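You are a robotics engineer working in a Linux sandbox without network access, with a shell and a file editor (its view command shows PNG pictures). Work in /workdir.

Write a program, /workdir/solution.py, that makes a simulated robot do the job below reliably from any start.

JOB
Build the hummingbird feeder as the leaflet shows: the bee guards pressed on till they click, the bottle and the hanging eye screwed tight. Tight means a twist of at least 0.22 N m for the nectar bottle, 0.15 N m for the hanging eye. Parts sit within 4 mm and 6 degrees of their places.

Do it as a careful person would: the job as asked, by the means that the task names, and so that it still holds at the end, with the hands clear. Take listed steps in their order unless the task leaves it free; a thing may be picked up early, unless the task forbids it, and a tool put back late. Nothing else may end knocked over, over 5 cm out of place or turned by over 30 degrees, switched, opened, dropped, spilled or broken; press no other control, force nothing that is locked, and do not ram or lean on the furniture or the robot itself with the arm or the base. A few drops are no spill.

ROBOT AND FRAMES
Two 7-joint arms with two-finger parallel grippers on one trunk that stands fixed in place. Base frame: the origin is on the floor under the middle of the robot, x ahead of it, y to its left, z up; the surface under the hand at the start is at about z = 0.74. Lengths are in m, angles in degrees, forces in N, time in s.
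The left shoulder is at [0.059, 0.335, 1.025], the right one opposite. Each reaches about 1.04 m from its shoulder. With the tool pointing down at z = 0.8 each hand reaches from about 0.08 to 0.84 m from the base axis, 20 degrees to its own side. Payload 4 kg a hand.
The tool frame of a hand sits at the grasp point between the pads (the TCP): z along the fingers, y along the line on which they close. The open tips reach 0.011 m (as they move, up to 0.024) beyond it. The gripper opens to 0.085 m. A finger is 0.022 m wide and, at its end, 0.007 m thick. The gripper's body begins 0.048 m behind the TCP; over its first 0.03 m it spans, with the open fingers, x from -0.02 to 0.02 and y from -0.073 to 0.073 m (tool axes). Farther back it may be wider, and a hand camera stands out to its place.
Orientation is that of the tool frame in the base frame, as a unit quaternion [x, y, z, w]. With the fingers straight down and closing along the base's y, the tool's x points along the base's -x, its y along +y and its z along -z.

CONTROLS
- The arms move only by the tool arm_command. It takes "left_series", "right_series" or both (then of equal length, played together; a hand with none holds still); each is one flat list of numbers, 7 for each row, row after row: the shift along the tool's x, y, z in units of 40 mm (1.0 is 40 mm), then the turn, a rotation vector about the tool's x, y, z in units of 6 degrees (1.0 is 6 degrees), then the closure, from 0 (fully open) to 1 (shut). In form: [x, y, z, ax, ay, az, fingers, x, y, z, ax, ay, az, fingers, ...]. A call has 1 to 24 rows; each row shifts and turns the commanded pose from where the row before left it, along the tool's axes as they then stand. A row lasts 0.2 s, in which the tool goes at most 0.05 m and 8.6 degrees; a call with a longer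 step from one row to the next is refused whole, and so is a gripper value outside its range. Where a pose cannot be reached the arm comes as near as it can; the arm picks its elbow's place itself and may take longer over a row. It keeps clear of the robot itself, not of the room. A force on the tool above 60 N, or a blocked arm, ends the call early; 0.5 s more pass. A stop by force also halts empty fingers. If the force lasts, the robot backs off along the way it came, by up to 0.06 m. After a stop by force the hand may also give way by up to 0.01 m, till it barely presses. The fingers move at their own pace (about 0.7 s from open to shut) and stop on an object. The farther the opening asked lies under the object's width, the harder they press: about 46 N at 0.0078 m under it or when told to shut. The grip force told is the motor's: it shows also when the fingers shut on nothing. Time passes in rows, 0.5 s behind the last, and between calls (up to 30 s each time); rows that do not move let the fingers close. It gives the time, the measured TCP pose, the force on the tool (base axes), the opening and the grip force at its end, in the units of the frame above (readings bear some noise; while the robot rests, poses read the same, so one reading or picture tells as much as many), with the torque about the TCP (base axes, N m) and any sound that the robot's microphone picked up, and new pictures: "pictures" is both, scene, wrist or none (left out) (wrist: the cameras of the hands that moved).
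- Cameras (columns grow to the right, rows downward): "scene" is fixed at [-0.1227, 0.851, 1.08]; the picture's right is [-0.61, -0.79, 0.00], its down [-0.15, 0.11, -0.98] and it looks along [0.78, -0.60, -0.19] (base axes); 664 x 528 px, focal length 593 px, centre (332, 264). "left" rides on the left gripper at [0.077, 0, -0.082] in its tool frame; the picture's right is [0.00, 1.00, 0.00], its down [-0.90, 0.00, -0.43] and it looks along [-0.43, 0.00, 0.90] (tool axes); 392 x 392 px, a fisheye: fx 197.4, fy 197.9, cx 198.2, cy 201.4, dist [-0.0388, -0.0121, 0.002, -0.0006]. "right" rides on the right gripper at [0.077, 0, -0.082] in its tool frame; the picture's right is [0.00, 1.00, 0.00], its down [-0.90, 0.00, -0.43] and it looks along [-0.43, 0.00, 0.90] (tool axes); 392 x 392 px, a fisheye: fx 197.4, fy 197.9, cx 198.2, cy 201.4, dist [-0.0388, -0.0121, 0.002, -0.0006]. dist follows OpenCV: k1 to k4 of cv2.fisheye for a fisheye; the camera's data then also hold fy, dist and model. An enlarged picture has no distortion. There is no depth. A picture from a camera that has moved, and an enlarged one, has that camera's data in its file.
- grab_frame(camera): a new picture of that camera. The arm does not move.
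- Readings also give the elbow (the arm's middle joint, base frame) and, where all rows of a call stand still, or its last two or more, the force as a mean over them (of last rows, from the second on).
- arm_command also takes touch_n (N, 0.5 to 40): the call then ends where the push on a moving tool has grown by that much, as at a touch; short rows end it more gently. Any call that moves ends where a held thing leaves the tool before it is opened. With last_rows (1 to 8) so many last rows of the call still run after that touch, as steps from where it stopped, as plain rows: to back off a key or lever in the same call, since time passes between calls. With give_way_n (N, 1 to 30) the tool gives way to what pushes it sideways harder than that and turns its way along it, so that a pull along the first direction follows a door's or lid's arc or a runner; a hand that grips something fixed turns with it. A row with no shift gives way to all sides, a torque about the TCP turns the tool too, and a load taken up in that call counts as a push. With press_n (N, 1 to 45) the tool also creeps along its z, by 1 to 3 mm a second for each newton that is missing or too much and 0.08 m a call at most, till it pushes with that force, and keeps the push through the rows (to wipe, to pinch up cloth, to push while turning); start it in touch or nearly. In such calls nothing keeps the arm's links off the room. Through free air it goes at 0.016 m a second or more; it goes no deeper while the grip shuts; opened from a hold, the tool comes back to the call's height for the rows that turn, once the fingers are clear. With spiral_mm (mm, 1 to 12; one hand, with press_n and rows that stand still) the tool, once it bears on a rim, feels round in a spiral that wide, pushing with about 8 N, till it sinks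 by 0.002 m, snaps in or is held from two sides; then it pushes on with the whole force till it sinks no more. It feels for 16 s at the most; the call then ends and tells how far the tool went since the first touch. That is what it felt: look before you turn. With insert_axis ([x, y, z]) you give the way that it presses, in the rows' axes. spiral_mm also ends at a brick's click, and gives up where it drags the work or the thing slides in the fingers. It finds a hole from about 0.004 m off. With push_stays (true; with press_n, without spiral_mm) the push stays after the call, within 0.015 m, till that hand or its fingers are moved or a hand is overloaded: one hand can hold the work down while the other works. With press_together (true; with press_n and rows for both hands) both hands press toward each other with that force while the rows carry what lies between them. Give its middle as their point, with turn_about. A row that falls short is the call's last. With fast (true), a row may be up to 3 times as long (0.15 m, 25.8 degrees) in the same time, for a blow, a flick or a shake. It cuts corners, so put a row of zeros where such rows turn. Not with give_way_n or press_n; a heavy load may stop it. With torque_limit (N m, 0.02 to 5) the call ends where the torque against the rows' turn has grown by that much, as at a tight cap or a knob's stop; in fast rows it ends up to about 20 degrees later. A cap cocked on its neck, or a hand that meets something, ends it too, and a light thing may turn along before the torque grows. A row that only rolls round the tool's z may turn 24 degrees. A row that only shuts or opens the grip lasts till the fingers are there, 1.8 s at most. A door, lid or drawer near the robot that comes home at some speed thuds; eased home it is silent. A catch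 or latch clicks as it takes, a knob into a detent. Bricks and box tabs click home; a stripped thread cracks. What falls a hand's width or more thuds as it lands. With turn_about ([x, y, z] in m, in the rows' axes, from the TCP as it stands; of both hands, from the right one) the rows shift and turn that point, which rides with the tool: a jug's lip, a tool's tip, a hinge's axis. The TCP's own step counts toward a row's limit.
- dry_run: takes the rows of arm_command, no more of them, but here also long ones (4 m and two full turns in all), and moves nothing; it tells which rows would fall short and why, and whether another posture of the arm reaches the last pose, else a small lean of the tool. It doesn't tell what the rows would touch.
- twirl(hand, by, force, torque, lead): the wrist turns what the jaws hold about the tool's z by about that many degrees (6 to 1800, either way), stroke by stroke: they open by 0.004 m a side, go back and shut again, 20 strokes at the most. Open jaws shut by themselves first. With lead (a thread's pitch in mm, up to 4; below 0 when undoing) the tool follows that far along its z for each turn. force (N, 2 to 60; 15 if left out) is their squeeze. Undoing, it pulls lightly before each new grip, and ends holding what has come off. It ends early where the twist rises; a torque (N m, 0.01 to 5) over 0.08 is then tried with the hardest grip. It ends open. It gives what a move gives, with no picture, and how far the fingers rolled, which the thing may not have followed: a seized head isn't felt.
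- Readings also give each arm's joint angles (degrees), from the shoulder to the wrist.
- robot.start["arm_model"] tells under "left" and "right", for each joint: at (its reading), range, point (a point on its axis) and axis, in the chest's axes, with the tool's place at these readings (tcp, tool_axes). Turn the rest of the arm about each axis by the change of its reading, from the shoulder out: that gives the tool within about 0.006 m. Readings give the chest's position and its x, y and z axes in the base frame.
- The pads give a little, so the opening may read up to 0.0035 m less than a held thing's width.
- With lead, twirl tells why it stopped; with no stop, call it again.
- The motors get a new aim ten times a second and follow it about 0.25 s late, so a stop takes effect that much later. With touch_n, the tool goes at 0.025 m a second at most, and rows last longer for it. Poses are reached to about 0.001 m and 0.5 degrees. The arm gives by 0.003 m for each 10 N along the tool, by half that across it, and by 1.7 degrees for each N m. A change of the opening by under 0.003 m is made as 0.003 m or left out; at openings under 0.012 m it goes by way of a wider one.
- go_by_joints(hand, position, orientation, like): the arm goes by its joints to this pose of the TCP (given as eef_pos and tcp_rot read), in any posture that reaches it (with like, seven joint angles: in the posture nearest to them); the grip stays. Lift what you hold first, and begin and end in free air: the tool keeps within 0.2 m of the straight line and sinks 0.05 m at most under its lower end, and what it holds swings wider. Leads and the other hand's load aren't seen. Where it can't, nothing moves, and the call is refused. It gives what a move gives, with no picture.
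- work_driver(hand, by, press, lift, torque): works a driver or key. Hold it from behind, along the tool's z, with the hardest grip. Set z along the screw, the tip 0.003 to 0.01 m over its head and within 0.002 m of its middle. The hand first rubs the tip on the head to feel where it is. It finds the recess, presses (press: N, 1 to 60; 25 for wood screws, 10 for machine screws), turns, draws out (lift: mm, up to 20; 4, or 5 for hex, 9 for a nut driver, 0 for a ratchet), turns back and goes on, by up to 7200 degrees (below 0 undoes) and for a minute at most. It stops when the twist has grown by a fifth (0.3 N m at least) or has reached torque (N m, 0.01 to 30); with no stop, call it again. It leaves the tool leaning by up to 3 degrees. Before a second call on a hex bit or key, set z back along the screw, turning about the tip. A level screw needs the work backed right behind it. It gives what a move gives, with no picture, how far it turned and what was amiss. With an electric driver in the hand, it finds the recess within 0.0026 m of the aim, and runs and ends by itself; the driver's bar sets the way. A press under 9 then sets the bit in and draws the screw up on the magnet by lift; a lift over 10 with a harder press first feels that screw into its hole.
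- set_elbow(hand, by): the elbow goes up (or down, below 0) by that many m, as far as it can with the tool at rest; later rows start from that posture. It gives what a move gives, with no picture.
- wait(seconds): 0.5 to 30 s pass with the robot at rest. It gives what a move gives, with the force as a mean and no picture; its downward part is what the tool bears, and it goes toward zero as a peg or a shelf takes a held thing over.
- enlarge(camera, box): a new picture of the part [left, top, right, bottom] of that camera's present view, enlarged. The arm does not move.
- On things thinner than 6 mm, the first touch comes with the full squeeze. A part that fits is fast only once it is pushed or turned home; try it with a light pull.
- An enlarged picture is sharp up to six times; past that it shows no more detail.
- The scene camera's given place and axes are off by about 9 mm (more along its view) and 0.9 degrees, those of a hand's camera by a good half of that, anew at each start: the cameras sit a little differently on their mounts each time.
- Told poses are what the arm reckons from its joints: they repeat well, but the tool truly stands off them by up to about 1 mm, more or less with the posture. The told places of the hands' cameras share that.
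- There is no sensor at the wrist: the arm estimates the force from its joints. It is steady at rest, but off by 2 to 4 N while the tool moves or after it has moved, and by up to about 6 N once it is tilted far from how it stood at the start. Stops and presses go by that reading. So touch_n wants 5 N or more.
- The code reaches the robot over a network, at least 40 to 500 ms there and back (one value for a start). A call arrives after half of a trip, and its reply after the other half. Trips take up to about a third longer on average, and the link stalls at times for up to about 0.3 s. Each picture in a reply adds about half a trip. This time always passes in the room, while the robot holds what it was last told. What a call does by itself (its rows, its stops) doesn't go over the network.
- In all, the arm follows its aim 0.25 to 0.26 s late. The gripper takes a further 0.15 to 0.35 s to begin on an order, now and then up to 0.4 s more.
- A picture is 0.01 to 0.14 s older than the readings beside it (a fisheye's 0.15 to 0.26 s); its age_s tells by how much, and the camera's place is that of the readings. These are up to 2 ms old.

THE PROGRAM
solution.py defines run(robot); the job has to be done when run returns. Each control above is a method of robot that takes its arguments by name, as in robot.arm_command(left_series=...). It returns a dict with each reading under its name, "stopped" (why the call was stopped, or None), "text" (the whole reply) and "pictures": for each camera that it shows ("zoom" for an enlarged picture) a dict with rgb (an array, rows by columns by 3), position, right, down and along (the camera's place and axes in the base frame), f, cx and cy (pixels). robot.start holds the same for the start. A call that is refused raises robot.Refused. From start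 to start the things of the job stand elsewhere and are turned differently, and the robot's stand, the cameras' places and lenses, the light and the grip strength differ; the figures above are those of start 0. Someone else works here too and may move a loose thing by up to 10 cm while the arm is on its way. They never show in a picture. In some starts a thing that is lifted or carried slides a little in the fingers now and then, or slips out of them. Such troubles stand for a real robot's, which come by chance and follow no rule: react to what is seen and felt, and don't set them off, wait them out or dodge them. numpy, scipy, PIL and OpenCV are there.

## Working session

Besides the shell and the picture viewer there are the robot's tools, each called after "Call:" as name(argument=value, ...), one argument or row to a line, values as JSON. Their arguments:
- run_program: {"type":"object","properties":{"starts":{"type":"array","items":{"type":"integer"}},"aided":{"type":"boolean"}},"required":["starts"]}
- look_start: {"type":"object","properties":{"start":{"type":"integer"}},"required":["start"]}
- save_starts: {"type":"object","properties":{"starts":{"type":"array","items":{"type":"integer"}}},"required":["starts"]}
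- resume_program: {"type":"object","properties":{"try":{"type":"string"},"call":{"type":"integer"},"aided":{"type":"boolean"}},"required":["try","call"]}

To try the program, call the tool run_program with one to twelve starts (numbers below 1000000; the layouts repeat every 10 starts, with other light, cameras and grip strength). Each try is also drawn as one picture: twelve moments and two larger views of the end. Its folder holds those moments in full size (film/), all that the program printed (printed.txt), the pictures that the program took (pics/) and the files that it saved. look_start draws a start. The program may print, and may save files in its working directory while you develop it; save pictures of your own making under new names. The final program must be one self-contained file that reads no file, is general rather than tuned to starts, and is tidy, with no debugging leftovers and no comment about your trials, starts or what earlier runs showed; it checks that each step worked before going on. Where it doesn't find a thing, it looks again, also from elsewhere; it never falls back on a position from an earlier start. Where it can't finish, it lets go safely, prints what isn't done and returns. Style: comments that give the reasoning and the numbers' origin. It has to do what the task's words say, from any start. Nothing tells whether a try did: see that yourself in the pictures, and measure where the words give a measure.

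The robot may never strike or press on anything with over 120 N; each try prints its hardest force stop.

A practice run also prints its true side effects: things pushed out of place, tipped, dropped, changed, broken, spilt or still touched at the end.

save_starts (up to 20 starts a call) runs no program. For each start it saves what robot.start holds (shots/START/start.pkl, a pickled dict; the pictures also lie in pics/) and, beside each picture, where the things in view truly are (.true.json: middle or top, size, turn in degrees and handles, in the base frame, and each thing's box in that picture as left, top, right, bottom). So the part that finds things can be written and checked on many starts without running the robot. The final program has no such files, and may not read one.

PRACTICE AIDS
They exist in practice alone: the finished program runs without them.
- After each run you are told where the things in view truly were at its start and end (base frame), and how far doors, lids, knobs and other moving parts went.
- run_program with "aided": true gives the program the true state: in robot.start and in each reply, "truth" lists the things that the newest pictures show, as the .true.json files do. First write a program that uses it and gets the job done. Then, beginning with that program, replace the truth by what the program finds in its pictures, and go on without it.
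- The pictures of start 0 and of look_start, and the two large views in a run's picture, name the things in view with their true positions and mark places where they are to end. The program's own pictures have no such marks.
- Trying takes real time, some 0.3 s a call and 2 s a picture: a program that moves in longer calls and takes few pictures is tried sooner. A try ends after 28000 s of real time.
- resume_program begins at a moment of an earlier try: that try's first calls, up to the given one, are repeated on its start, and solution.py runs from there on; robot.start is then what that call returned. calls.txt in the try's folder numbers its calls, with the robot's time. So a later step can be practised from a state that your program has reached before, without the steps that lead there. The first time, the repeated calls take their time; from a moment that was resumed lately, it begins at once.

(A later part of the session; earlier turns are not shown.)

```bash
cd /workdir; ls src dev; wc -l src/*; cat src/1_*; cat src/2_*
```

```text
dev:
build.sh
core0.py
data.py
ed.py
exp1.py
exp2.py
exp3.py
exp4.py
exp5.py
exp6.py
exp7.py
explib.py
explib2.py
explib3.py
lg.py
lg.sh
lg2.py
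mk.sh
mock.py
mounts2.pkl
mounts3.pkl
probe1.py
probe2.py
rf.py
shapefit.py
st.py
stats.py
suffix.py
t_bias.py
t_bot.py
t_cal.py
t_cal2.py
t_det.py
t_det2.py
t_fl.py
t_plan.py
t_post.py
t_post2.py
t_ring.py
t_sh.py
t_sh2.py
tight.py
vt.py

src:
1_base.py
2_shapes.py
3_vision.py
4_room.py
5_arm.py
6_plan.py
7_job.py
  114 src/1_base.py
  128 src/2_shapes.py
  298 src/3_vision.py
  256 src/4_room.py
  210 src/5_arm.py
  246 src/6_plan.py
  598 src/7_job.py
 1850 total
"""Builds the hummingbird feeder in the leaflet's order.

The hand cameras find each part by its colour and fit its outline to it. The
part in the fingers and the place it goes to are measured in the same picture,
and every step is checked by eye or by feel before the next one begins.
Lengths are in m and angles in degrees, unless marked as mm.
"""
from contextlib import suppress
from dataclasses import dataclass, field
from functools import cached_property, lru_cache
from itertools import product

import cv2
import numpy as np
from scipy.spatial.transform import Rotation

MM = 1e-3
UP = np.array([0.0, 0.0, 1.0])
FLAT = np.array([1.0, 1.0, 0.0])


class Trouble(Exception):
    """A step did not go as planned; the job looks again and retries it."""


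# ---------------------------------------------------------------- geometry

def spin(vector):
    """Rotation matrix of a rotation vector in degrees."""
    return cv2.Rodrigues(np.radians(np.asarray(vector, float)))[0]


def turn_of(R):
    """Rotation vector of a rotation matrix, in degrees."""
    return np.degrees(Rotation.from_matrix(R).as_rotvec())


def level(azimuth):
    """The level unit vector with that azimuth."""
    return np.array([np.cos(np.radians(azimuth)), np.sin(np.radians(azimuth)), 0.0])


def azimuth(vector):
    return np.degrees(np.arctan2(vector[1], vector[0]))


def nearest(angle, to, period=360):
    """The angle plus that multiple of the period which brings it nearest to another."""
    return to + (angle - to + period / 2) % period - period / 2


def aim(side, tilt=0):
    """Tool axes with the camera towards the azimuth side and the fingers tilted that way from straight down."""
    return spin(UP * side) @ spin((0, -tilt, 0)) @ np.diag([1.0, -1.0, -1.0])


def swing(start, end):
    """The smallest rotation that takes one direction into another, as a rotation vector."""
    pivot = np.cross(start, end)
    sine = np.linalg.norm(pivot)
    return pivot * np.degrees(np.arctan2(sine, start @ end)) / max(sine, 1e-9)


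def apart(a, b):
    """Distance as seen from above."""
    return float(np.hypot(a[0] - b[0], a[1] - b[1]))


def ramp(value, low, high):
    return np.clip((value - low) / (high - low), 0, 1)


@dataclass
class Pose:
    p: np.ndarray
    R: np.ndarray = field(default_factory=lambda: np.eye(3))

    def __matmul__(self, other):
        return Pose(self.p + self.R @ other.p, self.R @ other.R)

    def __add__(self, shift):
        return Pose(self.p + shift, self.R)

    def __call__(self, points):
        return np.asarray(points) @ self.R.T + self.p

    def inverse(self):
        return Pose(-self.R.T @ self.p, self.R.T)

    def nudged(self, step):
        """Shifted by step[:3] and turned about its own origin by step[3:6], both in base axes."""
        return Pose(self.p + step[:3], spin(step[3:6]) @ self.R)

    def turned(self, vector, about):
        """Turned by that rotation vector about a point, both in the base frame."""
        return Pose(about + spin(vector) @ (self.p - about), spin(vector) @ self.R)

    def near(self, other, distance, angle):
        return np.linalg.norm(self.p - other.p) < distance and np.linalg.norm(turn_of(self.R.T @ other.R)) < angle

    @property
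    def axis(self):
        return self.R[:, 2]

    @property
    def lean(self):
        """Angle between its z and the vertical."""
        return float(np.degrees(np.arccos(np.clip(self.R[2, 2], -1, 1))))

    @property
    def yaw(self):
        return azimuth(self.R[:, 0])


# ------------------------------------------------------------------ shapes
# Sizes in mm, measured on close pictures of the parts. A part's frame has its
# origin in the middle of its foot and z along its axis, as it sits on the feeder.

def lathe(profile, at=(0, 0), sides=24):
    """Corners of a convex turned solid; the profile holds (radius, height) pairs."""
    angles = np.arange(sides) * 2 * np.pi / sides
    return np.array([[at[0] + r * np.cos(a), at[1] + r * np.sin(a), z]
                     for r, z in profile for a in angles]) * MM


def hoop(section, sides=32):
    """A ring with that cross-section, cut into convex wedges."""
    rims = lathe(section, sides=sides).reshape(len(section), sides, 3)
    return [np.vstack([rims[:, k - 1], rims[:, k]]) for k in range(sides)]


def box(xs, ys, zs):
    return np.array([[x, y, z] for x in xs for y in ys for z in zs]) * MM


def tube(radius, middle, height):
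    """Cross-section of a round tube, for hoop()."""
    return [(middle + radius * np.cos(a), height + radius * np.sin(a)) for a in np.arange(12) * np.pi / 6]


def fives(radius):
    """Five places on a circle, the first one on the x axis."""
    return [radius * level(72 * k)[:2] for k in range(5)]


@dataclass
class Shape:
    solids: dict                                  # colour -> convex solids of that colour
    creases: list = field(default_factory=list)   # (x, y, z, radius): rims that show only by their shading
    period: float = 0                             # it looks the same after this turn; 0 if it is round

    @cached_property
    def pieces(self):
        return [solid for solids in self.solids.values() for solid in solids]

    @cached_property
    def corners(self):
        return np.vstack(self.pieces)

    @cached_property
    def middle(self):
        heights = self.corners[:, 2] if self.solids else np.array(self.creases)[:, 2] * MM
        return UP * (heights.min() + heights.max()) / 2

    @cached_property
    def radius(self):
        return float(np.linalg.norm(self.corners - self.middle, axis=1).max())

    def resting(self, middle, floor, lean=0, yaw=0):
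        """Its pose on a floor of that height, with its middle over that point and its axis leaning towards the yaw."""
        return self.lying_as(spin(UP * yaw) @ spin((0, lean, 0)), middle, floor)

    def lying_as(self, R, middle, floor):
        return Pose((middle - R @ self.middle) * FLAT + UP * (floor - (self.corners @ R[2]).min()), R)


def moved(solid, vector, at=(0, 0, 0)):
    return Pose(np.array(at) * MM, spin(vector))(solid)


TABLE = 0.74
DECK, DECK_RADIUS, POST_CIRCLE, RING_RADIUS = 0.030, 0.066, 0.046, 0.102

# What the parts go over, with heights counted from the table.
POST = Shape({}, [(0, 0, 54, 3.0), (0, 0, 52.7, 3.9)])
NECK = Shape({}, [(0, 0, 50, 10.9), (0, 0, 50, 8.2)])
STUD = Shape({'yellow': [lathe([(3, 171), (3, 180), (2.4, 181)], sides=16)]})
POSTS = Shape({}, [(*at, 54, 3.0) for at in fives(46)] + NECK.creases, 72)

BASE = Shape({'red': [lathe([(72, 0), (73.9, 4), (73.9, 8)], sides=64), lathe([(13, 30), (13, 50)]),
                      lathe([(66, 8), (66, 26), (65, 29), (62, 30)], sides=64)]
              + [lathe([(4, 30), (4, 54)], at, 12) for at in fives(46)]},
             POSTS.creases, 72)
RING = Shape({'green': [lathe([(72.7, 0), (72.7, 14)], sides=48)] + hoop(tube(3.8, 97.8, 8), 40)
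              + [moved(box((70, 97), (-4, 4), (4, 10)), UP * 72 * k) for k in range(5)]}, period=72)
GASKET = Shape({'black': hoop([(13.8, 0), (19.9, 0), (19.9, 6), (13.8, 6)])})
FLOWER = Shape({'white': [lathe([(9.6, 0), (9.6, 10)]), lathe([(15.4, 10.2), (12, 14)], sides=40)]
                + [lathe([(8.7, 11.15), (8.7, 14)], at) for at in fives(7.57)]}, [(0, 0, 14, 4.4)], 72)
DOME = lathe([(7.6, 0), (7.6, 10.3), (7.1, 12), (4.3, 14), (1.5, 15)])
GUARD = Shape({'yellow': [DOME], 'shade': [DOME]})   # its glossy rim loses its colour, but not its edge
CAP = Shape({'red': [lathe([(18.8, 115)], sides=32)]})   # all that shows clearly of a standing bottle
COLLAR = lathe([(22, 0), (22, 15.8)])
BOTTLE = Shape({'red': [COLLAR],
                'clear': [COLLAR, lathe([(12.7, 15.8), (29, 43.6), (29, 107.6), (27, 112), (20.5, 115)], sides=32)],
                'yellow': [lathe([(3, 115), (3, 145)], sides=12)]})
MOAT = Shape({'red': [lathe([(25, 0), (26.8, 20)], sides=40)]}, [(0, 0, 20, 23.65), (0, 0, 20, 7.95), (0, 0, 20, 3.6)])
NUT = lathe([(10.6, 0), (10.6, 9.3), (3, 14.6)])
EYE = Shape({'yellow': [NUT] + [moved(wedge, (0, 90, 0), (0, 0, 28)) for wedge in hoop(tube(2.6, 12.35, 0), 24)],
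             'shade': [NUT]}, period=180)


def fingertip(opening):
    """How far the tips stand beyond the TCP; the fingers swing on links 57 mm long."""
    return np.sqrt(0.05715 ** 2 - (min(opening, 0.086) / 2 - 0.0049) ** 2) - 0.0326


def hand_boxes(opening):
    """The fingers, their links and the palm at that opening, as (x, y, z) ranges in mm in the tool's frame."""
    y, z = opening / 2 / MM, fingertip(opening) / MM
    finger = [((-11, 11), (y + 0.5, y + 7.5), (z - 38, z)),
              ((-13.5, 13.5), (y + 7, y + 14), (z - 40, z - 13)),
              ((-19.5, 19.5), (y + 2, y + 31), (-50, z - 38))]
    wide = 64 + y / 4.7
    return (finger + [(xs, (-ys[1], -ys[0]), zs) for xs, ys, zs in finger]
            + [((-20, 20), (-wide, wide), (-95, -48)), ((-37, 37), (-43, 43), (-145, -78))])


# Out of the camera's sight: the camera with its bracket, the plug opposite, and the wrist.
WRIST_BOXES = [((55, 99), (-22, 22), (-110, -66)), ((-66, -30), (-25, 25), (-140, -85)),
               ((30, 87), (-45, 45), (-185, -110)), ((-48, 48), (-48, 48), (-340, -145))]


@lru_cache
def hand_points(opening_mm):
    """Points about 8 mm apart on the surface of the hand and wrist, in the tool's frame."""
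    clouds = []
    for ranges in hand_boxes(opening_mm * MM) + WRIST_BOXES:
        grid = np.stack(np.meshgrid(*[np.linspace(a, b, 2 + int((b - a) / 9)) for a, b in ranges]), -1).reshape(-1, 3)
        clouds.append(grid[np.any((grid == grid.min(axis=0)) | (grid == grid.max(axis=0)), axis=1)])
    return np.vstack(clouds) * MM
```

```bash
cd /workdir; cat src/3_*
```

```text
# ------------------------------------------------------------------ vision

class View:
    """One picture of a hand camera, with the camera's corrected place."""

    def __init__(self, picture, tool, opening, mount):
        self.picture, self.tool, self.opening = picture, tool, opening
        self.size = np.array(picture['rgb'].shape[1::-1])
        self.focal = np.array([picture['f'], picture.get('fy', picture['f'])])
        self.middle = np.array([picture['cx'], picture['cy']])
        self.lens = picture['dist'] if picture.get('model') == 'fisheye' else None
        self.mount(mount)
        self.smooth = cv2.GaussianBlur(picture['rgb'].astype(np.float32), (0, 0), 0.8)
        # Ratios of the channels hardly change in the hand's shadow. The 4 keeps noise in the dark small.
        log = np.log(self.smooth + 4)
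        self.redness = log[..., 0] - log[..., 1]
        self.yellowness = log[..., 1] - log[..., 2]
        self.tints = {}

    def mount(self, error):
        """Corrects the told place of the camera by a shift and a turn in the tool's axes."""
        told = np.array([self.picture[name] for name in ('right', 'down', 'along')])
        self.eye = self.picture['position'] + self.tool.R @ error[:3]
        self.axes = told @ spin(self.tool.R @ error[3:]).T

    @cached_property
    def hidden(self):
        """Mask of what the hand covers, and of the dark corners round a fisheye picture."""
        mask = self.paint([box(*ranges) for ranges in hand_boxes(self.opening)], self.tool, 1)
        if self.lens is not None:
            columns, rows = np.meshgrid(*map(np.arange, self.size))
            mask[np.hypot(columns - self.middle[0], rows - self.middle[1]) > 1.03 * self.focal[0]] = 1
        return mask

    def project(self, points):
        d = (np.asarray(points) - self.eye) @ self.axes.T
        if self.lens is None:
            return d[..., :2] / np.maximum(d[..., 2:], 0.005) * self.focal + self.middle
        side = np.linalg.norm(d[..., :2], axis=-1, keepdims=True) + 1e-12
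        angle = np.arctan2(side, d[..., 2:])
        bent = angle * np.polyval([*self.lens[::-1], 1], angle ** 2)
        return d[..., :2] / side * bent * self.focal + self.middle

    def meet(self, pixel, height):
        """Where the ray through that pixel reaches that height."""
        flat = (np.asarray(pixel, float) - self.middle) / self.focal
        if self.lens is not None:
            flat = cv2.fisheye.undistortPoints(flat.reshape(1, 1, 2), np.eye(3), np.array(self.lens))[0, 0]
        ray = flat @ self.axes[:2] + self.axes[2]
        return self.eye + ray * (height - self.eye[2]) / min(ray[2], -1e-3)

    def scale(self, point):
        """Pixels per metre at that point."""
        step = self.project([point, point + self.axes[0] * MM, point + self.axes[1] * MM])
        return float(np.linalg.norm(step[1:] - step[0], axis=1).mean() / MM)

    def tint(self, colour):
        """How well each pixel fits that colour: about 0 on wood, about 1 on the part."""
        if colour not in self.tints:
            # (redness, yellowness): wood (0.21, 0.48), white (0.05, 0.1), red (over 0.8, 0.05),
            # yellow and brass (0.3, over 1), green (under -0.2, 0.4), the bottle's wall (0.3, 0.15).
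            a, b, rgb = self.redness, self.yellowness, self.smooth
            tint = {
                'red': lambda: (a - 0.4 * b - 0.15) / 0.5,
                'yellow': lambda: (b + 1.5 * np.minimum(a, 0) - 0.58) / 0.5,
                'green': lambda: (0.15 - a) / 0.35,
                'white': lambda: (0.44 - np.hypot(a - 0.05, b - 0.08)) / 0.3 * ramp(rgb[..., 2], 25, 45),
                'black': lambda: np.log(100 / (rgb[..., 0] + 8)) / 0.7,
                'clear': lambda: (0.42 - b) / 0.2,
                'wood': lambda: (0.24 - np.hypot(a - 0.22, (b - 0.52) * 0.8)) / 0.1,
                'shade': lambda: np.log(rgb @ [0.5, 1, 1] + 50) / 0.1,
            }[colour]().astype(np.float32)
            self.tints[colour] = tint if colour in ('shade', 'black') else np.clip(tint, -0.2, 1.6)
        return self.tints[colour]

    def patches(self, colour):
        """Masks of the connected patches that are clearly of that colour."""
        a, b = self.redness, self.yellowness
        mask = {
            'red': lambda: self.tint('red') > 0.7,
            'yellow': lambda: self.tint('yellow') > 0.5,
            'green': lambda: (a < -0.02) & (b > 0.25),
            'white': lambda: (self.tint('white') > 0.85) & (a < 0.15) & (self.smooth[..., 0] > 60),
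            'black': lambda: (self.tint('black') > 0.6) & (np.abs(a) < 0.25) & (b < 0.36),
            'clear': lambda: (b < 0.3) & (a > 0.14) & (a < 0.7),
        }[colour]() & (self.hidden == 0)
        mask = mask.astype(np.uint8)
        if colour == 'clear':   # the blurred rim of every red thing has this colour too
            mask = cv2.morphologyEx(mask, cv2.MORPH_OPEN, np.ones((4, 4), np.uint8))
        count, labels, stats, _ = cv2.connectedComponentsWithStats(cv2.dilate(mask, np.ones((3, 3), np.uint8)))
        return [(labels == k) & (mask > 0) for k in range(1, count) if stats[k, cv2.CC_STAT_AREA] >= 45]

    def paint(self, solids, pose, grow=0):
        """Mask of the solids at that pose, grown by so many pixels."""
        mask = np.zeros(self.size[::-1], np.uint8)
        for solid in solids:
            hull = cv2.convexHull(np.clip(self.project(pose(solid)) * 16, -1e5, 1e5).astype(np.int32))
            cv2.fillConvexPoly(mask, hull, 1, shift=4)
        return cv2.dilate(mask, np.ones((2 * grow + 1,) * 2, np.uint8)) if grow else mask

    def hide(self, shape, pose):
        """Leaves a part in the fingers out of all later searches in this picture."""
        own = np.any([self.tint(colour) > 0.3 for colour in shape.solids], axis=0)
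        self.hidden |= cv2.dilate(self.paint(shape.pieces, pose, 3) & own, np.ones((5, 5), np.uint8))

    def sees(self, pixels):
        """Whether these pixels lie in the picture and are not hidden by the hand."""
        inside = np.all((pixels > 2) & (pixels < self.size - 3), axis=-1)
        return inside & (pick(self.hidden, pixels) == 0)


def pick(image, pixels):
    """The image's values at the nearest pixels."""
    column = np.clip(np.rint(pixels[..., 0]).astype(int), 0, image.shape[1] - 1)
    row = np.clip(np.rint(pixels[..., 1]).astype(int), 0, image.shape[0] - 1)
    return image[row, column]


@dataclass
class Contour:
    colour: str
    points: np.ndarray     # in the part's frame
    pixels: np.ndarray
    normals: np.ndarray    # in the picture, pointing out of the part

    def __getitem__(self, keep):
        return Contour(self.colour, self.points[keep], self.pixels[keep], self.normals[keep])


def outline(view, shape, pose, spacing=4.0):
    """The visible silhouette of each colour of the shape, and its creases, as points about so many pixels apart."""
    groups = [(colour, solids, True) for colour, solids in shape.solids.items()]
    if shape.creases:
        groups.append(('shade', [lathe([(r, z)], (x, y), 32) for x, y, z, r in shape.creases], False))
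    contours = []
    for colour, solids, merge in groups:
        ends = []
        for solid in solids:
            order = cv2.convexHull(view.project(pose(solid)).astype(np.float32), returnPoints=False)[:, 0]
            ends.append(np.stack([solid[order], solid[np.roll(order, -1)]], axis=1))
        ends = np.concatenate(ends)
        sides = np.diff(view.project(pose(ends)), axis=1)[:, 0]
        length = np.clip(np.linalg.norm(sides, axis=1), 1e-6, 500)
        run = np.cumsum(length)
        along = np.arange(spacing / 2, run[-1], spacing)
        side = np.searchsorted(run, along)
        share = ((run[side] - along) / length[side])[:, None]
        points = ends[side, 0] * share + ends[side, 1] * (1 - share)
        normals = sides[side, ::-1] * [1, -1] / length[side, None]
        contour = Contour(colour, points, view.project(pose(points)), normals)
        keep = view.sees(contour.pixels)
        if merge and len(solids) > 1:
            keep &= pick(view.paint(solids, pose), contour.pixels + 1.6 * normals) == 0
        if keep.any():
            contours.append(contour[keep])
    return contours


def drop(view, contour, pixels, gap):
    """How clearly the contour's colour ends at these pixels, from 0 to 1; a crease counts either way round."""
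    tint, step = view.tint(contour.colour), gap * contour.normals[:, None]
    change = pick(tint, pixels - step) - pick(tint, pixels + step)
    return np.clip(np.abs(change) if contour.colour == 'shade' else change, 0, 1)


def slide(view, contours, reach):
    """The shift in the picture, up to so many pixels, at which the contours fit best, and how well."""
    every = max(1, sum(len(c.pixels) for c in contours) // 150)
    thin = [c[::every] for c in contours]
    shift = np.zeros(2)
    while True:   # from coarse to fine
        gap = max(1.2, reach / 10)
        steps = np.arange(-int(reach / gap), int(reach / gap) + 1) * gap
        shifts = np.stack(np.meshgrid(steps, steps), axis=-1).reshape(-1, 2)
        score = np.concatenate([drop(view, c, c.pixels[:, None] + shift + shifts, max(gap, 1.5)) for c in thin]).mean(0)
        best = np.argmax(score - 0.02 * np.linalg.norm(shifts, axis=1) / max(reach, 1))
        shift, reach = shift + shifts[best], 2 * gap
        if gap < 1.6:
            return shift, score[best]


def find_edges(view, contour, reach):
    """For each contour point: how far along its normal the nearest clear edge lies, and how clear it is."""
    steps = np.arange(-np.ceil(reach) - 2, np.ceil(reach) + 3)
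    where = (contour.pixels[:, None] + steps[:, None] * contour.normals[:, None]).astype(np.float32)
    profile = cv2.remap(view.tint(contour.colour), where[..., 0], where[..., 1], cv2.INTER_LINEAR,
                        borderMode=cv2.BORDER_REPLICATE)
    fall, steps = profile[:, :-2] - profile[:, 2:], steps[1:-1]
    if contour.colour == 'shade':
        fall = np.abs(fall)
    peak = (fall[:, 1:-1] >= fall[:, :-2]) & (fall[:, 1:-1] >= fall[:, 2:])
    merit = peak * np.sqrt(np.maximum(fall[:, 1:-1], 0)) * np.exp(-0.5 * (steps[1:-1] / reach) ** 2)
    best = 1 + np.argmax(merit, axis=1)
    left, top, right = (fall[np.arange(len(fall)), best + k] for k in (-1, 0, 1))
    offset = steps[best] + np.clip(0.5 * (right - left) / np.maximum(2 * top - left - right, 1e-3), -1, 1)
    return offset, ramp(top, 0.12, 0.45) * (top >= np.maximum(left, right))


@dataclass
class Edges:
    """Edges found in one view, with the points of the shape that they belong to."""
    view: View
    points: np.ndarray
    pixels: np.ndarray
    normals: np.ndarray
    weight: np.ndarray

    def miss(self, pose):
        """Pixels by which each edge lies outside the shape at that pose."""
        return np.sum((self.pixels - self.view.project(pose(self.points))) * self.normals, axis=1)


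def gather(view, contours, found):
    """Joins the contours with the (offset, weight) found for each."""
    return Edges(view, np.concatenate([c.points for c in contours]),
                 np.concatenate([c.pixels + offset[:, None] * c.normals for c, (offset, _) in zip(contours, found)]),
                 np.concatenate([c.normals for c in contours]), np.concatenate([weight for _, weight in found]))


def settle(miss, weight, spread, start, tolerance):
    """Robust least squares: the values near zero, within their spreads, for which miss(values) is least.

    Neighbouring edge points err together, so all of them count as 25 readings good to half a pixel.
    """
    values, free = np.array(start, float), np.flatnonzero(spread)
    base = miss(values)
    slopes = np.stack([(miss(values + 0.01 * spread * (np.arange(len(spread)) == k)) - base) / 0.01
                       for k in free], axis=1)
    change = np.zeros(len(free))
    for round_ in range(5):
        left = base + slopes @ change
        trust = weight / (1 + (left / (tolerance * (3 if round_ < 2 else 1))) ** 2) ** 2 * 100 / len(weight)
        change = np.linalg.solve(slopes.T @ (slopes * trust[:, None]) + np.eye(len(free)),
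                                 -slopes.T @ (base * trust) - values[free] / spread[free])
    values[free] += change * spread[free]
    return values


@dataclass
class Fit:
    pose: Pose
    support: float = 0.0   # share of the visible outline on which an edge was found
    seen: int = 0          # points of the outline that are in view
    edges: Edges = None


def fit(view, shape, guess, reach, turns=(0,), spread=None):
    """Fits the shape to the picture, up to reach from the guess and trying these turns about the vertical.

    spread tells how freely it may shift and turn (base axes). By default it keeps its height and lean.
    """
    if spread is None:
        spread = [0.02, 0.02, 0, 0, 0, 15 if shape.period or guess.lean > 20 else 0]
    spread = np.append(spread, 0.7)   # last: pixels by which blur fattens the whole outline
    scale = view.scale(guess(shape.middle))
    tried = []
    for turn in turns:
        pose = guess.turned(UP * turn, guess(shape.middle))
        contours = outline(view, shape, pose, 6.0)
        if contours:
            tried.append((*slide(view, contours, reach * scale), pose, contours))
    if not tried:
        return Fit(guess)
    shift, _, start, contours = max(tried, key=lambda entry: entry[1])
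    edges = gather(view, contours, [(c.normals @ shift, np.ones(len(c.pixels))) for c in contours])
    values = np.zeros(7)
    # A part that may turn can be off by some degrees yet, which moves its far ends most.
    first = 2.5 + (0.07 * np.ptp(edges.pixels, axis=0).max() / 2 if spread[3:6].any() else 0)
    for search in (None, first, (first + 2) / 2, 2.0):
        if search:
            contours = outline(view, shape, start.nudged(values))
            if not contours:
                return Fit(guess)
            edges = gather(view, contours, [find_edges(view, c, search) for c in contours])
        values = settle(lambda v: edges.miss(start.nudged(v)) - v[6], edges.weight, spread, values,
                        search / 2 if search else 100)
    pose = start.nudged(values)
    close = np.abs(edges.miss(pose) - values[6]) < max(1.2, 0.35 * MM * scale)
    return Fit(pose, float(np.mean(close * edges.weight)), len(close), edges)


def calibrate(sightings, pose, mount):
    """The camera's mount error and the part's pose that explain the edges in all views of one upright part."""
    # The mounts are off by some 5 mm and half a degree; the part stands on the table.
    spread = np.array([0.006] * 3 + [0.7] * 3 + [0.02, 0.02, 0, 0, 0, 10, 0.7])

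    def miss(values):
        for edges in sightings:
            edges.view.mount(values[:6])
        return np.concatenate([edges.miss(pose.nudged(values[6:12])) - values[12] for edges in sightings])

    weight = np.concatenate([edges.weight for edges in sightings]) * len(sightings)
    values = np.append(mount, np.zeros(7))
    for tolerance in (100, 3, 1):
        values = settle(miss, weight, spread, values, tolerance)
    return values[:6], pose.nudged(values[6:12]), float(np.median(np.abs(miss(values))))
```

```bash
cd /workdir; cat src/4_*
```

```text
# ------------------------------------------------------ parts on the table

@dataclass(frozen=True)
class Grip:
    """One way to hold a part, in mm."""
    at: float           # height on the part's axis at which the pads bear
    depth: float        # how far under that point their lowest corner goes
    width: float        # the opening on the part
    wide: float         # the opening that goes round it
    tight: float        # the opening asked to hold it
    aside: float = 0    # a ring is taken by its wall, this far from its axis
    first: float = 0    # the camera stands at this angle to the part's x ...
    step: float = 15    # ... plus a multiple of this
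    tilts: tuple = (28, 36, 20, 10, 0)   # best first: at 28 the camera looks straight down on the part's place
    banks: tuple = (0,)   # the hand may lean this far sideways round a lying part, to reach farther


@dataclass(frozen=True)
class Fitting:
    """How a part goes on the feeder, in mm; the heights are those of its foot over the table."""
    spigot: Shape       # what it goes over
    top: float          # the top of that
    entered: float      # under this height it has gone over it, and does not stand on its rim
    seat: float
    clear: float        # it is measured at this height ...
    short: float        # ... and this far short of its place, so that the camera sees both
    release: float      # the opening that lets go of it without touching its neighbours
    pace: float = 4     # it is lowered by this much a row; a narrow hole wants time to centre it


@dataclass(eq=False)
class Kind:
    name: str
    shape: Shape
    colour: str         # the patch of colour by which it is found
    count: int
    leans: tuple        # the leans at which it comes to rest, the likeliest first
    fitting: Fitting = None
    upright: Grip = None
    lying: tuple = ()     # best first
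    anchor: Grip = None   # holds the whole feeder by it, from the side

    def face(self, pose):
        """What can be seen of it from above at that pose."""
        return CAP if self.shape is BOTTLE and pose.lean < 20 else self.shape


# Hollow plastic and rubber are squeezed by 2 to 3 mm, solid parts as hard as the hand can.
BASE_KIND = Kind('feeder base', BASE, 'red', 1, (0,), anchor=Grip(46, 5, 26, 34, 20, tilts=(20, 10, 28, 36)))
RING_KIND = Kind('perch ring', RING, 'green', 1, (0,), Fitting(POSTS, 30, 12, 8, 62, 0, 20),
                 Grip(8, 5, 7.6, 22, 0, 97.8, 18, 36, (0, 10, 20, 28)))
GASKET_KIND = Kind('gasket', GASKET, 'black', 1, (0,), Fitting(NECK, 50, 56, 30, 64, 30, 18),
                   Grip(6, 4.8, 10.5, 20, 4.5, 13.9, tilts=(0, 10)))
FLOWER_KIND = Kind('flower', FLOWER, 'white', 5, (0, 180, 60), Fitting(POST, 54, 34, 30, 63, 22, 38),
                   Grip(12, 8, 31, 45, 28, 0, 18, 36), (Grip(12, 8, 31, 45, 28),))
GUARD_KIND = Kind('bee guard', GUARD, 'yellow', 5, (0, 90, 155), Fitting(POST, 54, 48.5, 44.5, 63, 22, 25, 2.5),
                  Grip(9, 6.3, 15.2, 30, 0), (Grip(11, 6.5, 15.2, 30, 0),),
                  Grip(6.2, 4.2, 15.2, 28, 0, tilts=(70, 60)))
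BOTTLE_KIND = Kind('nectar bottle', BOTTLE, 'clear', 1, (90, 0), Fitting(NECK, 50, 46, 36, 70, 50, 72),
                   Grip(100, 10, 58, 78, 0, tilts=(0,)),
                   (Grip(80, 17, 58, 80, 0), Grip(80, 9, 58, 74, 0, banks=(0, 20, -20))),
                   Grip(48, 4.4, 58, 78, 0, tilts=(80, 70, 60)))
MOAT_KIND = Kind('ant moat', MOAT, 'red', 1, (0, 180, 85), Fitting(STUD, 181, 155, 151, 190, 40, 70),
                 Grip(15, 10, 53, 70, 50), (Grip(13, 10, 53, 70, 50),))
EYE_KIND = Kind('hanging eye', EYE, 'yellow', 1, (105, 0), Fitting(STUD, 181, 177, 171, 190, 20, 42, 2.5),
                Grip(28, 10, 5.2, 24, 0, 0, 90, 180, (0,)),
                (Grip(28, 4.1, 29.9, 48, 26), Grip(4.6, 2, 21.2, 29, 0, banks=(22, -22))))
KINDS = [BOTTLE_KIND, BASE_KIND, RING_KIND, MOAT_KIND, EYE_KIND, GUARD_KIND, FLOWER_KIND, GASKET_KIND]


@dataclass(eq=False)
class Part:
    kind: Kind
    pose: Pose
    sharpness: float = 0   # pixels per metre in the picture that gave its pose
    seat: Pose = None      # its pose on the base, once it is there
    wound: float = 0       # how far it has been screwed on
    done: bool = False     # checked, and clicked or tight if it has to be

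    @property
    def middle(self):
        return self.pose(self.kind.shape.middle)

    @property
    def points(self):
        return self.pose(self.kind.shape.corners)

    @property
    def floor(self):
        return self.points[:, 2].min()


def identify(view, kind, pixel, floor, reach, best=Fit(None)):
    """Fits that kind of part round that pixel, in whichever of its resting poses suits best."""
    shape = kind.shape
    for lean in kind.leans:
        if best.support > 0.75:
            break
        guess = shape.resting(view.meet(pixel, shape.resting(UP, floor, lean)(shape.middle)[2]), floor, lean)
        if lean % 180:
            turns = np.arange(0, 360, 15)
        else:
            turns = np.arange(-0.5, 0.5, 1 / 12) * shape.period if shape.period else (0,)
        found = fit(view, kind.face(guess), guess, reach, turns)
        if found.support > best.support + 0.08:   # an unlikelier pose has to be clearly better
            best = found
    return best


class Room:
    """The table as the cameras saw it: its top, the leaflet and the parts."""
    CELL, CORNER, CELLS = 0.0025, np.array([0.25, -0.7]), np.array([380, 660])

    def __init__(self):
        self.forget()

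    def forget(self):
        self.parts = []
        self.wood = np.zeros(self.CELLS // 4, bool)
        self.paper = np.zeros(self.CELLS // 4, bool)
        self.top = np.zeros(self.CELLS, np.uint8)
        self.fixed = np.full(self.CELLS, TABLE, np.float32)

    def loose(self, kind=None):
        return [part for part in self.parts if part.seat is None and kind in (None, part.kind)]

    def mounted(self, *kinds):
        return [part for part in self.parts if part.seat is not None and part.kind in kinds]

    def one(self, kind):
        """The best-seen part of that kind, if there is any."""
        found = [part for part in self.parts if part.kind is kind]
        return max(found, key=lambda part: (part.seat is not None, part.sharpness), default=None)

    def cells(self, points):
        index = np.clip(((points[..., :2] - self.CORNER) / self.CELL).astype(int), 0, self.CELLS - 1)
        return index[..., 0], index[..., 1]

    def grid(self, every):
        """The middles of squares that many cells wide, on the table."""
        xs, ys = (self.CORNER[k] + self.CELL * every * (np.arange(self.CELLS[k] // every) + 0.5) for k in (0, 1))
        return np.stack(np.meshgrid(xs, ys, [TABLE], indexing='ij'), axis=-1)[:, :, 0]

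    def chart(self, view):
        """Adds a view from high up to the map of the table top and the leaflet."""
        pixels = view.project(self.grid(4))
        seen = view.sees(pixels)
        self.wood |= seen & (pick(view.tint('wood'), pixels) > 0.5)
        self.paper |= seen & (pick(view.tint('white'), pixels) > 0.7) & (pick(view.smooth[..., 1], pixels) > 100)
        solid = cv2.morphologyEx(self.wood.astype(np.uint8), cv2.MORPH_OPEN, np.ones((3, 3), np.uint8))
        top = np.zeros_like(solid)
        if solid.any():
            cv2.fillConvexPoly(top, cv2.convexHull(cv2.findNonZero(solid)), 1)
        # The leaflet is the one white thing wider than 19 cm. It is 0.26 m high and leans back at 60 to 65 degrees.
        paper = cv2.morphologyEx((self.paper & ~self.wood).astype(np.uint8), cv2.MORPH_CLOSE, np.ones((3, 3), np.uint8))
        paper = np.maximum.accumulate(cv2.morphologyEx(paper & top, cv2.MORPH_OPEN, np.ones((3, 19), np.uint8)), axis=0)
        height = np.minimum(2.2 * 4 * self.CELL * np.cumsum(paper, axis=0), 0.28)
        self.fixed = (TABLE + np.kron(height, np.ones((4, 4)))).astype(np.float32)
        self.top = np.kron(top, np.ones((4, 4), np.uint8))

    def relief(self, margin, parts):
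        """Height of the leaflet and of these parts over each cell, spread sideways by the margin."""
        heights = self.fixed.copy()
        solids = [part.pose(solid) for part in parts for solid in part.kind.shape.pieces]
        for solid in sorted(solids, key=lambda corners: corners[:, 2].max()):
            hull = cv2.convexHull(((solid[:, 1::-1] - self.CORNER[::-1]) / self.CELL * 8 - 4).astype(np.int32))
            cv2.fillConvexPoly(heights, hull, float(solid[:, 2].max()) + 2 * MM, shift=3)
        width = 2 * int(round(margin / self.CELL)) + 1
        return cv2.dilate(heights, cv2.getStructuringElement(cv2.MORPH_ELLIPSE, (width, width)))

    def headroom(self, relief, points):
        """How far the points stay above the relief."""
        return float((points[:, 2] - relief[self.cells(points)]).min())

    def others(self, *parts):
        return [part for part in self.parts if part not in parts]

    def move_base(self, pose):
        self.one(BASE_KIND).pose = pose
        for part in self.parts:
            if part.seat is not None:
                part.pose = pose @ part.seat

    def notice(self, view, held=None):
        """Brings the list of loose parts up to date from that view."""
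        wood = view.tint('wood') > 0.5
        bare = wood & (view.tint('black') < 0)
        for part in self.loose():
            scale = view.scale(part.middle)
            if part is not held and scale > 600 and view.sees(view.project(part.points)).all():
                if bare[view.paint(part.kind.shape.pieces, part.pose, int(0.006 * scale)) > 0].mean() > 0.96:
                    self.parts.remove(part)   # it is no longer where it was
        for colour in dict.fromkeys(kind.colour for kind in KINDS):
            for patch in view.patches(colour):
                if not self.explains(view, patch, colour, held):
                    self.add(self.recognise(view, patch, colour, wood), held)

    def explains(self, view, patch, colour, held):
        """Whether a known part covers the patch, and another look at it would tell nothing new."""
        pixel = np.argwhere(patch).mean(axis=0)[::-1]
        for part in self.parts:
            scale, shape = view.scale(part.middle), part.kind.shape
            if np.linalg.norm(view.project(part.middle) - pixel) > 1.5 * shape.radius * scale:
                continue
            sharper = part.kind.colour == colour and part.seat is None and scale > 1.4 * part.sharpness
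            if (part is held or not sharper) and (colour in shape.solids or part.kind is BOTTLE_KIND):
                if view.paint(shape.pieces, part.pose, 1 + int(3 * MM * scale))[patch].mean() > 0.85:
                    return True
        return False

    def recognise(self, view, patch, colour, wood):
        """The part that shows as that patch, if any."""
        hull = cv2.convexHull(cv2.findNonZero(patch.astype(np.uint8)))
        filled = cv2.fillConvexPoly(np.zeros(patch.shape, np.uint8), hull, 1)
        pixel = np.argwhere(filled).mean(axis=0)[::-1]
        base, floor = self.one(BASE_KIND), TABLE
        if base and colour in ('white', 'yellow', 'black'):
            if apart(view.meet(pixel, TABLE + DECK + 0.006), base.pose.p) < DECK_RADIUS:
                floor += DECK
        place = view.meet(pixel, floor + 0.01)
        scale = view.scale(place)
        # Wood round the patch tells a part from its picture on the leaflet and from things on the floor.
        border = (cv2.dilate(filled, np.ones((11, 11), np.uint8)) > filled) & (view.hidden == 0)
        if floor == TABLE and (not border.any() or wood[border].mean() < 0.25 or self.fixed[self.cells(place)] > 0.8):
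            return None
        best, best_score = None, 0.33
        for kind in KINDS:
            # Under 14 pixels across, a guard cannot be told from the eye's nut.
            if kind.colour != colour or 2 * kind.shape.radius * scale < 14 or scale < 280:
                continue
            nominal = view.paint(kind.shape.pieces, kind.shape.resting(place, floor, kind.leans[0])).sum()
            if not 0.4 < filled.sum() / max(nominal, 1) < 2.6:
                continue
            found = identify(view, kind, pixel, floor, 0.3 * kind.shape.radius + 0.002)
            if found.pose and view.sees(view.project(found.pose(kind.shape.corners))).mean() > 0.7:
                covered = view.paint(kind.shape.pieces, found.pose, 1)[patch].mean()
                coloured = np.mean(view.tint(colour)[view.paint(kind.shape.solids[colour], found.pose) > 0] > 0.35)
                score = found.support * covered ** 2 * min(1, coloured / 0.7) ** 2
                if score > best_score:
                    best, best_score = Part(kind, found.pose, scale), score
        return best

    def add(self, new, held):
        """Enters a sighting, as the part that was known at that place if there is one."""
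        if new is None or len(self.mounted(new.kind)) == new.kind.count:
            return
        for part in self.parts:
            near = max(0.015, 0.6 * new.kind.shape.radius)
            if part.kind is new.kind and apart(part.middle, new.middle) < near:
                better = new.sharpness > 0.7 * part.sharpness or apart(part.middle, new.middle) > 0.008
                if better and part.seat is None and part is not held:
                    part.pose, part.sharpness = new.pose, new.sharpness
                return
        self.parts.append(new)
```

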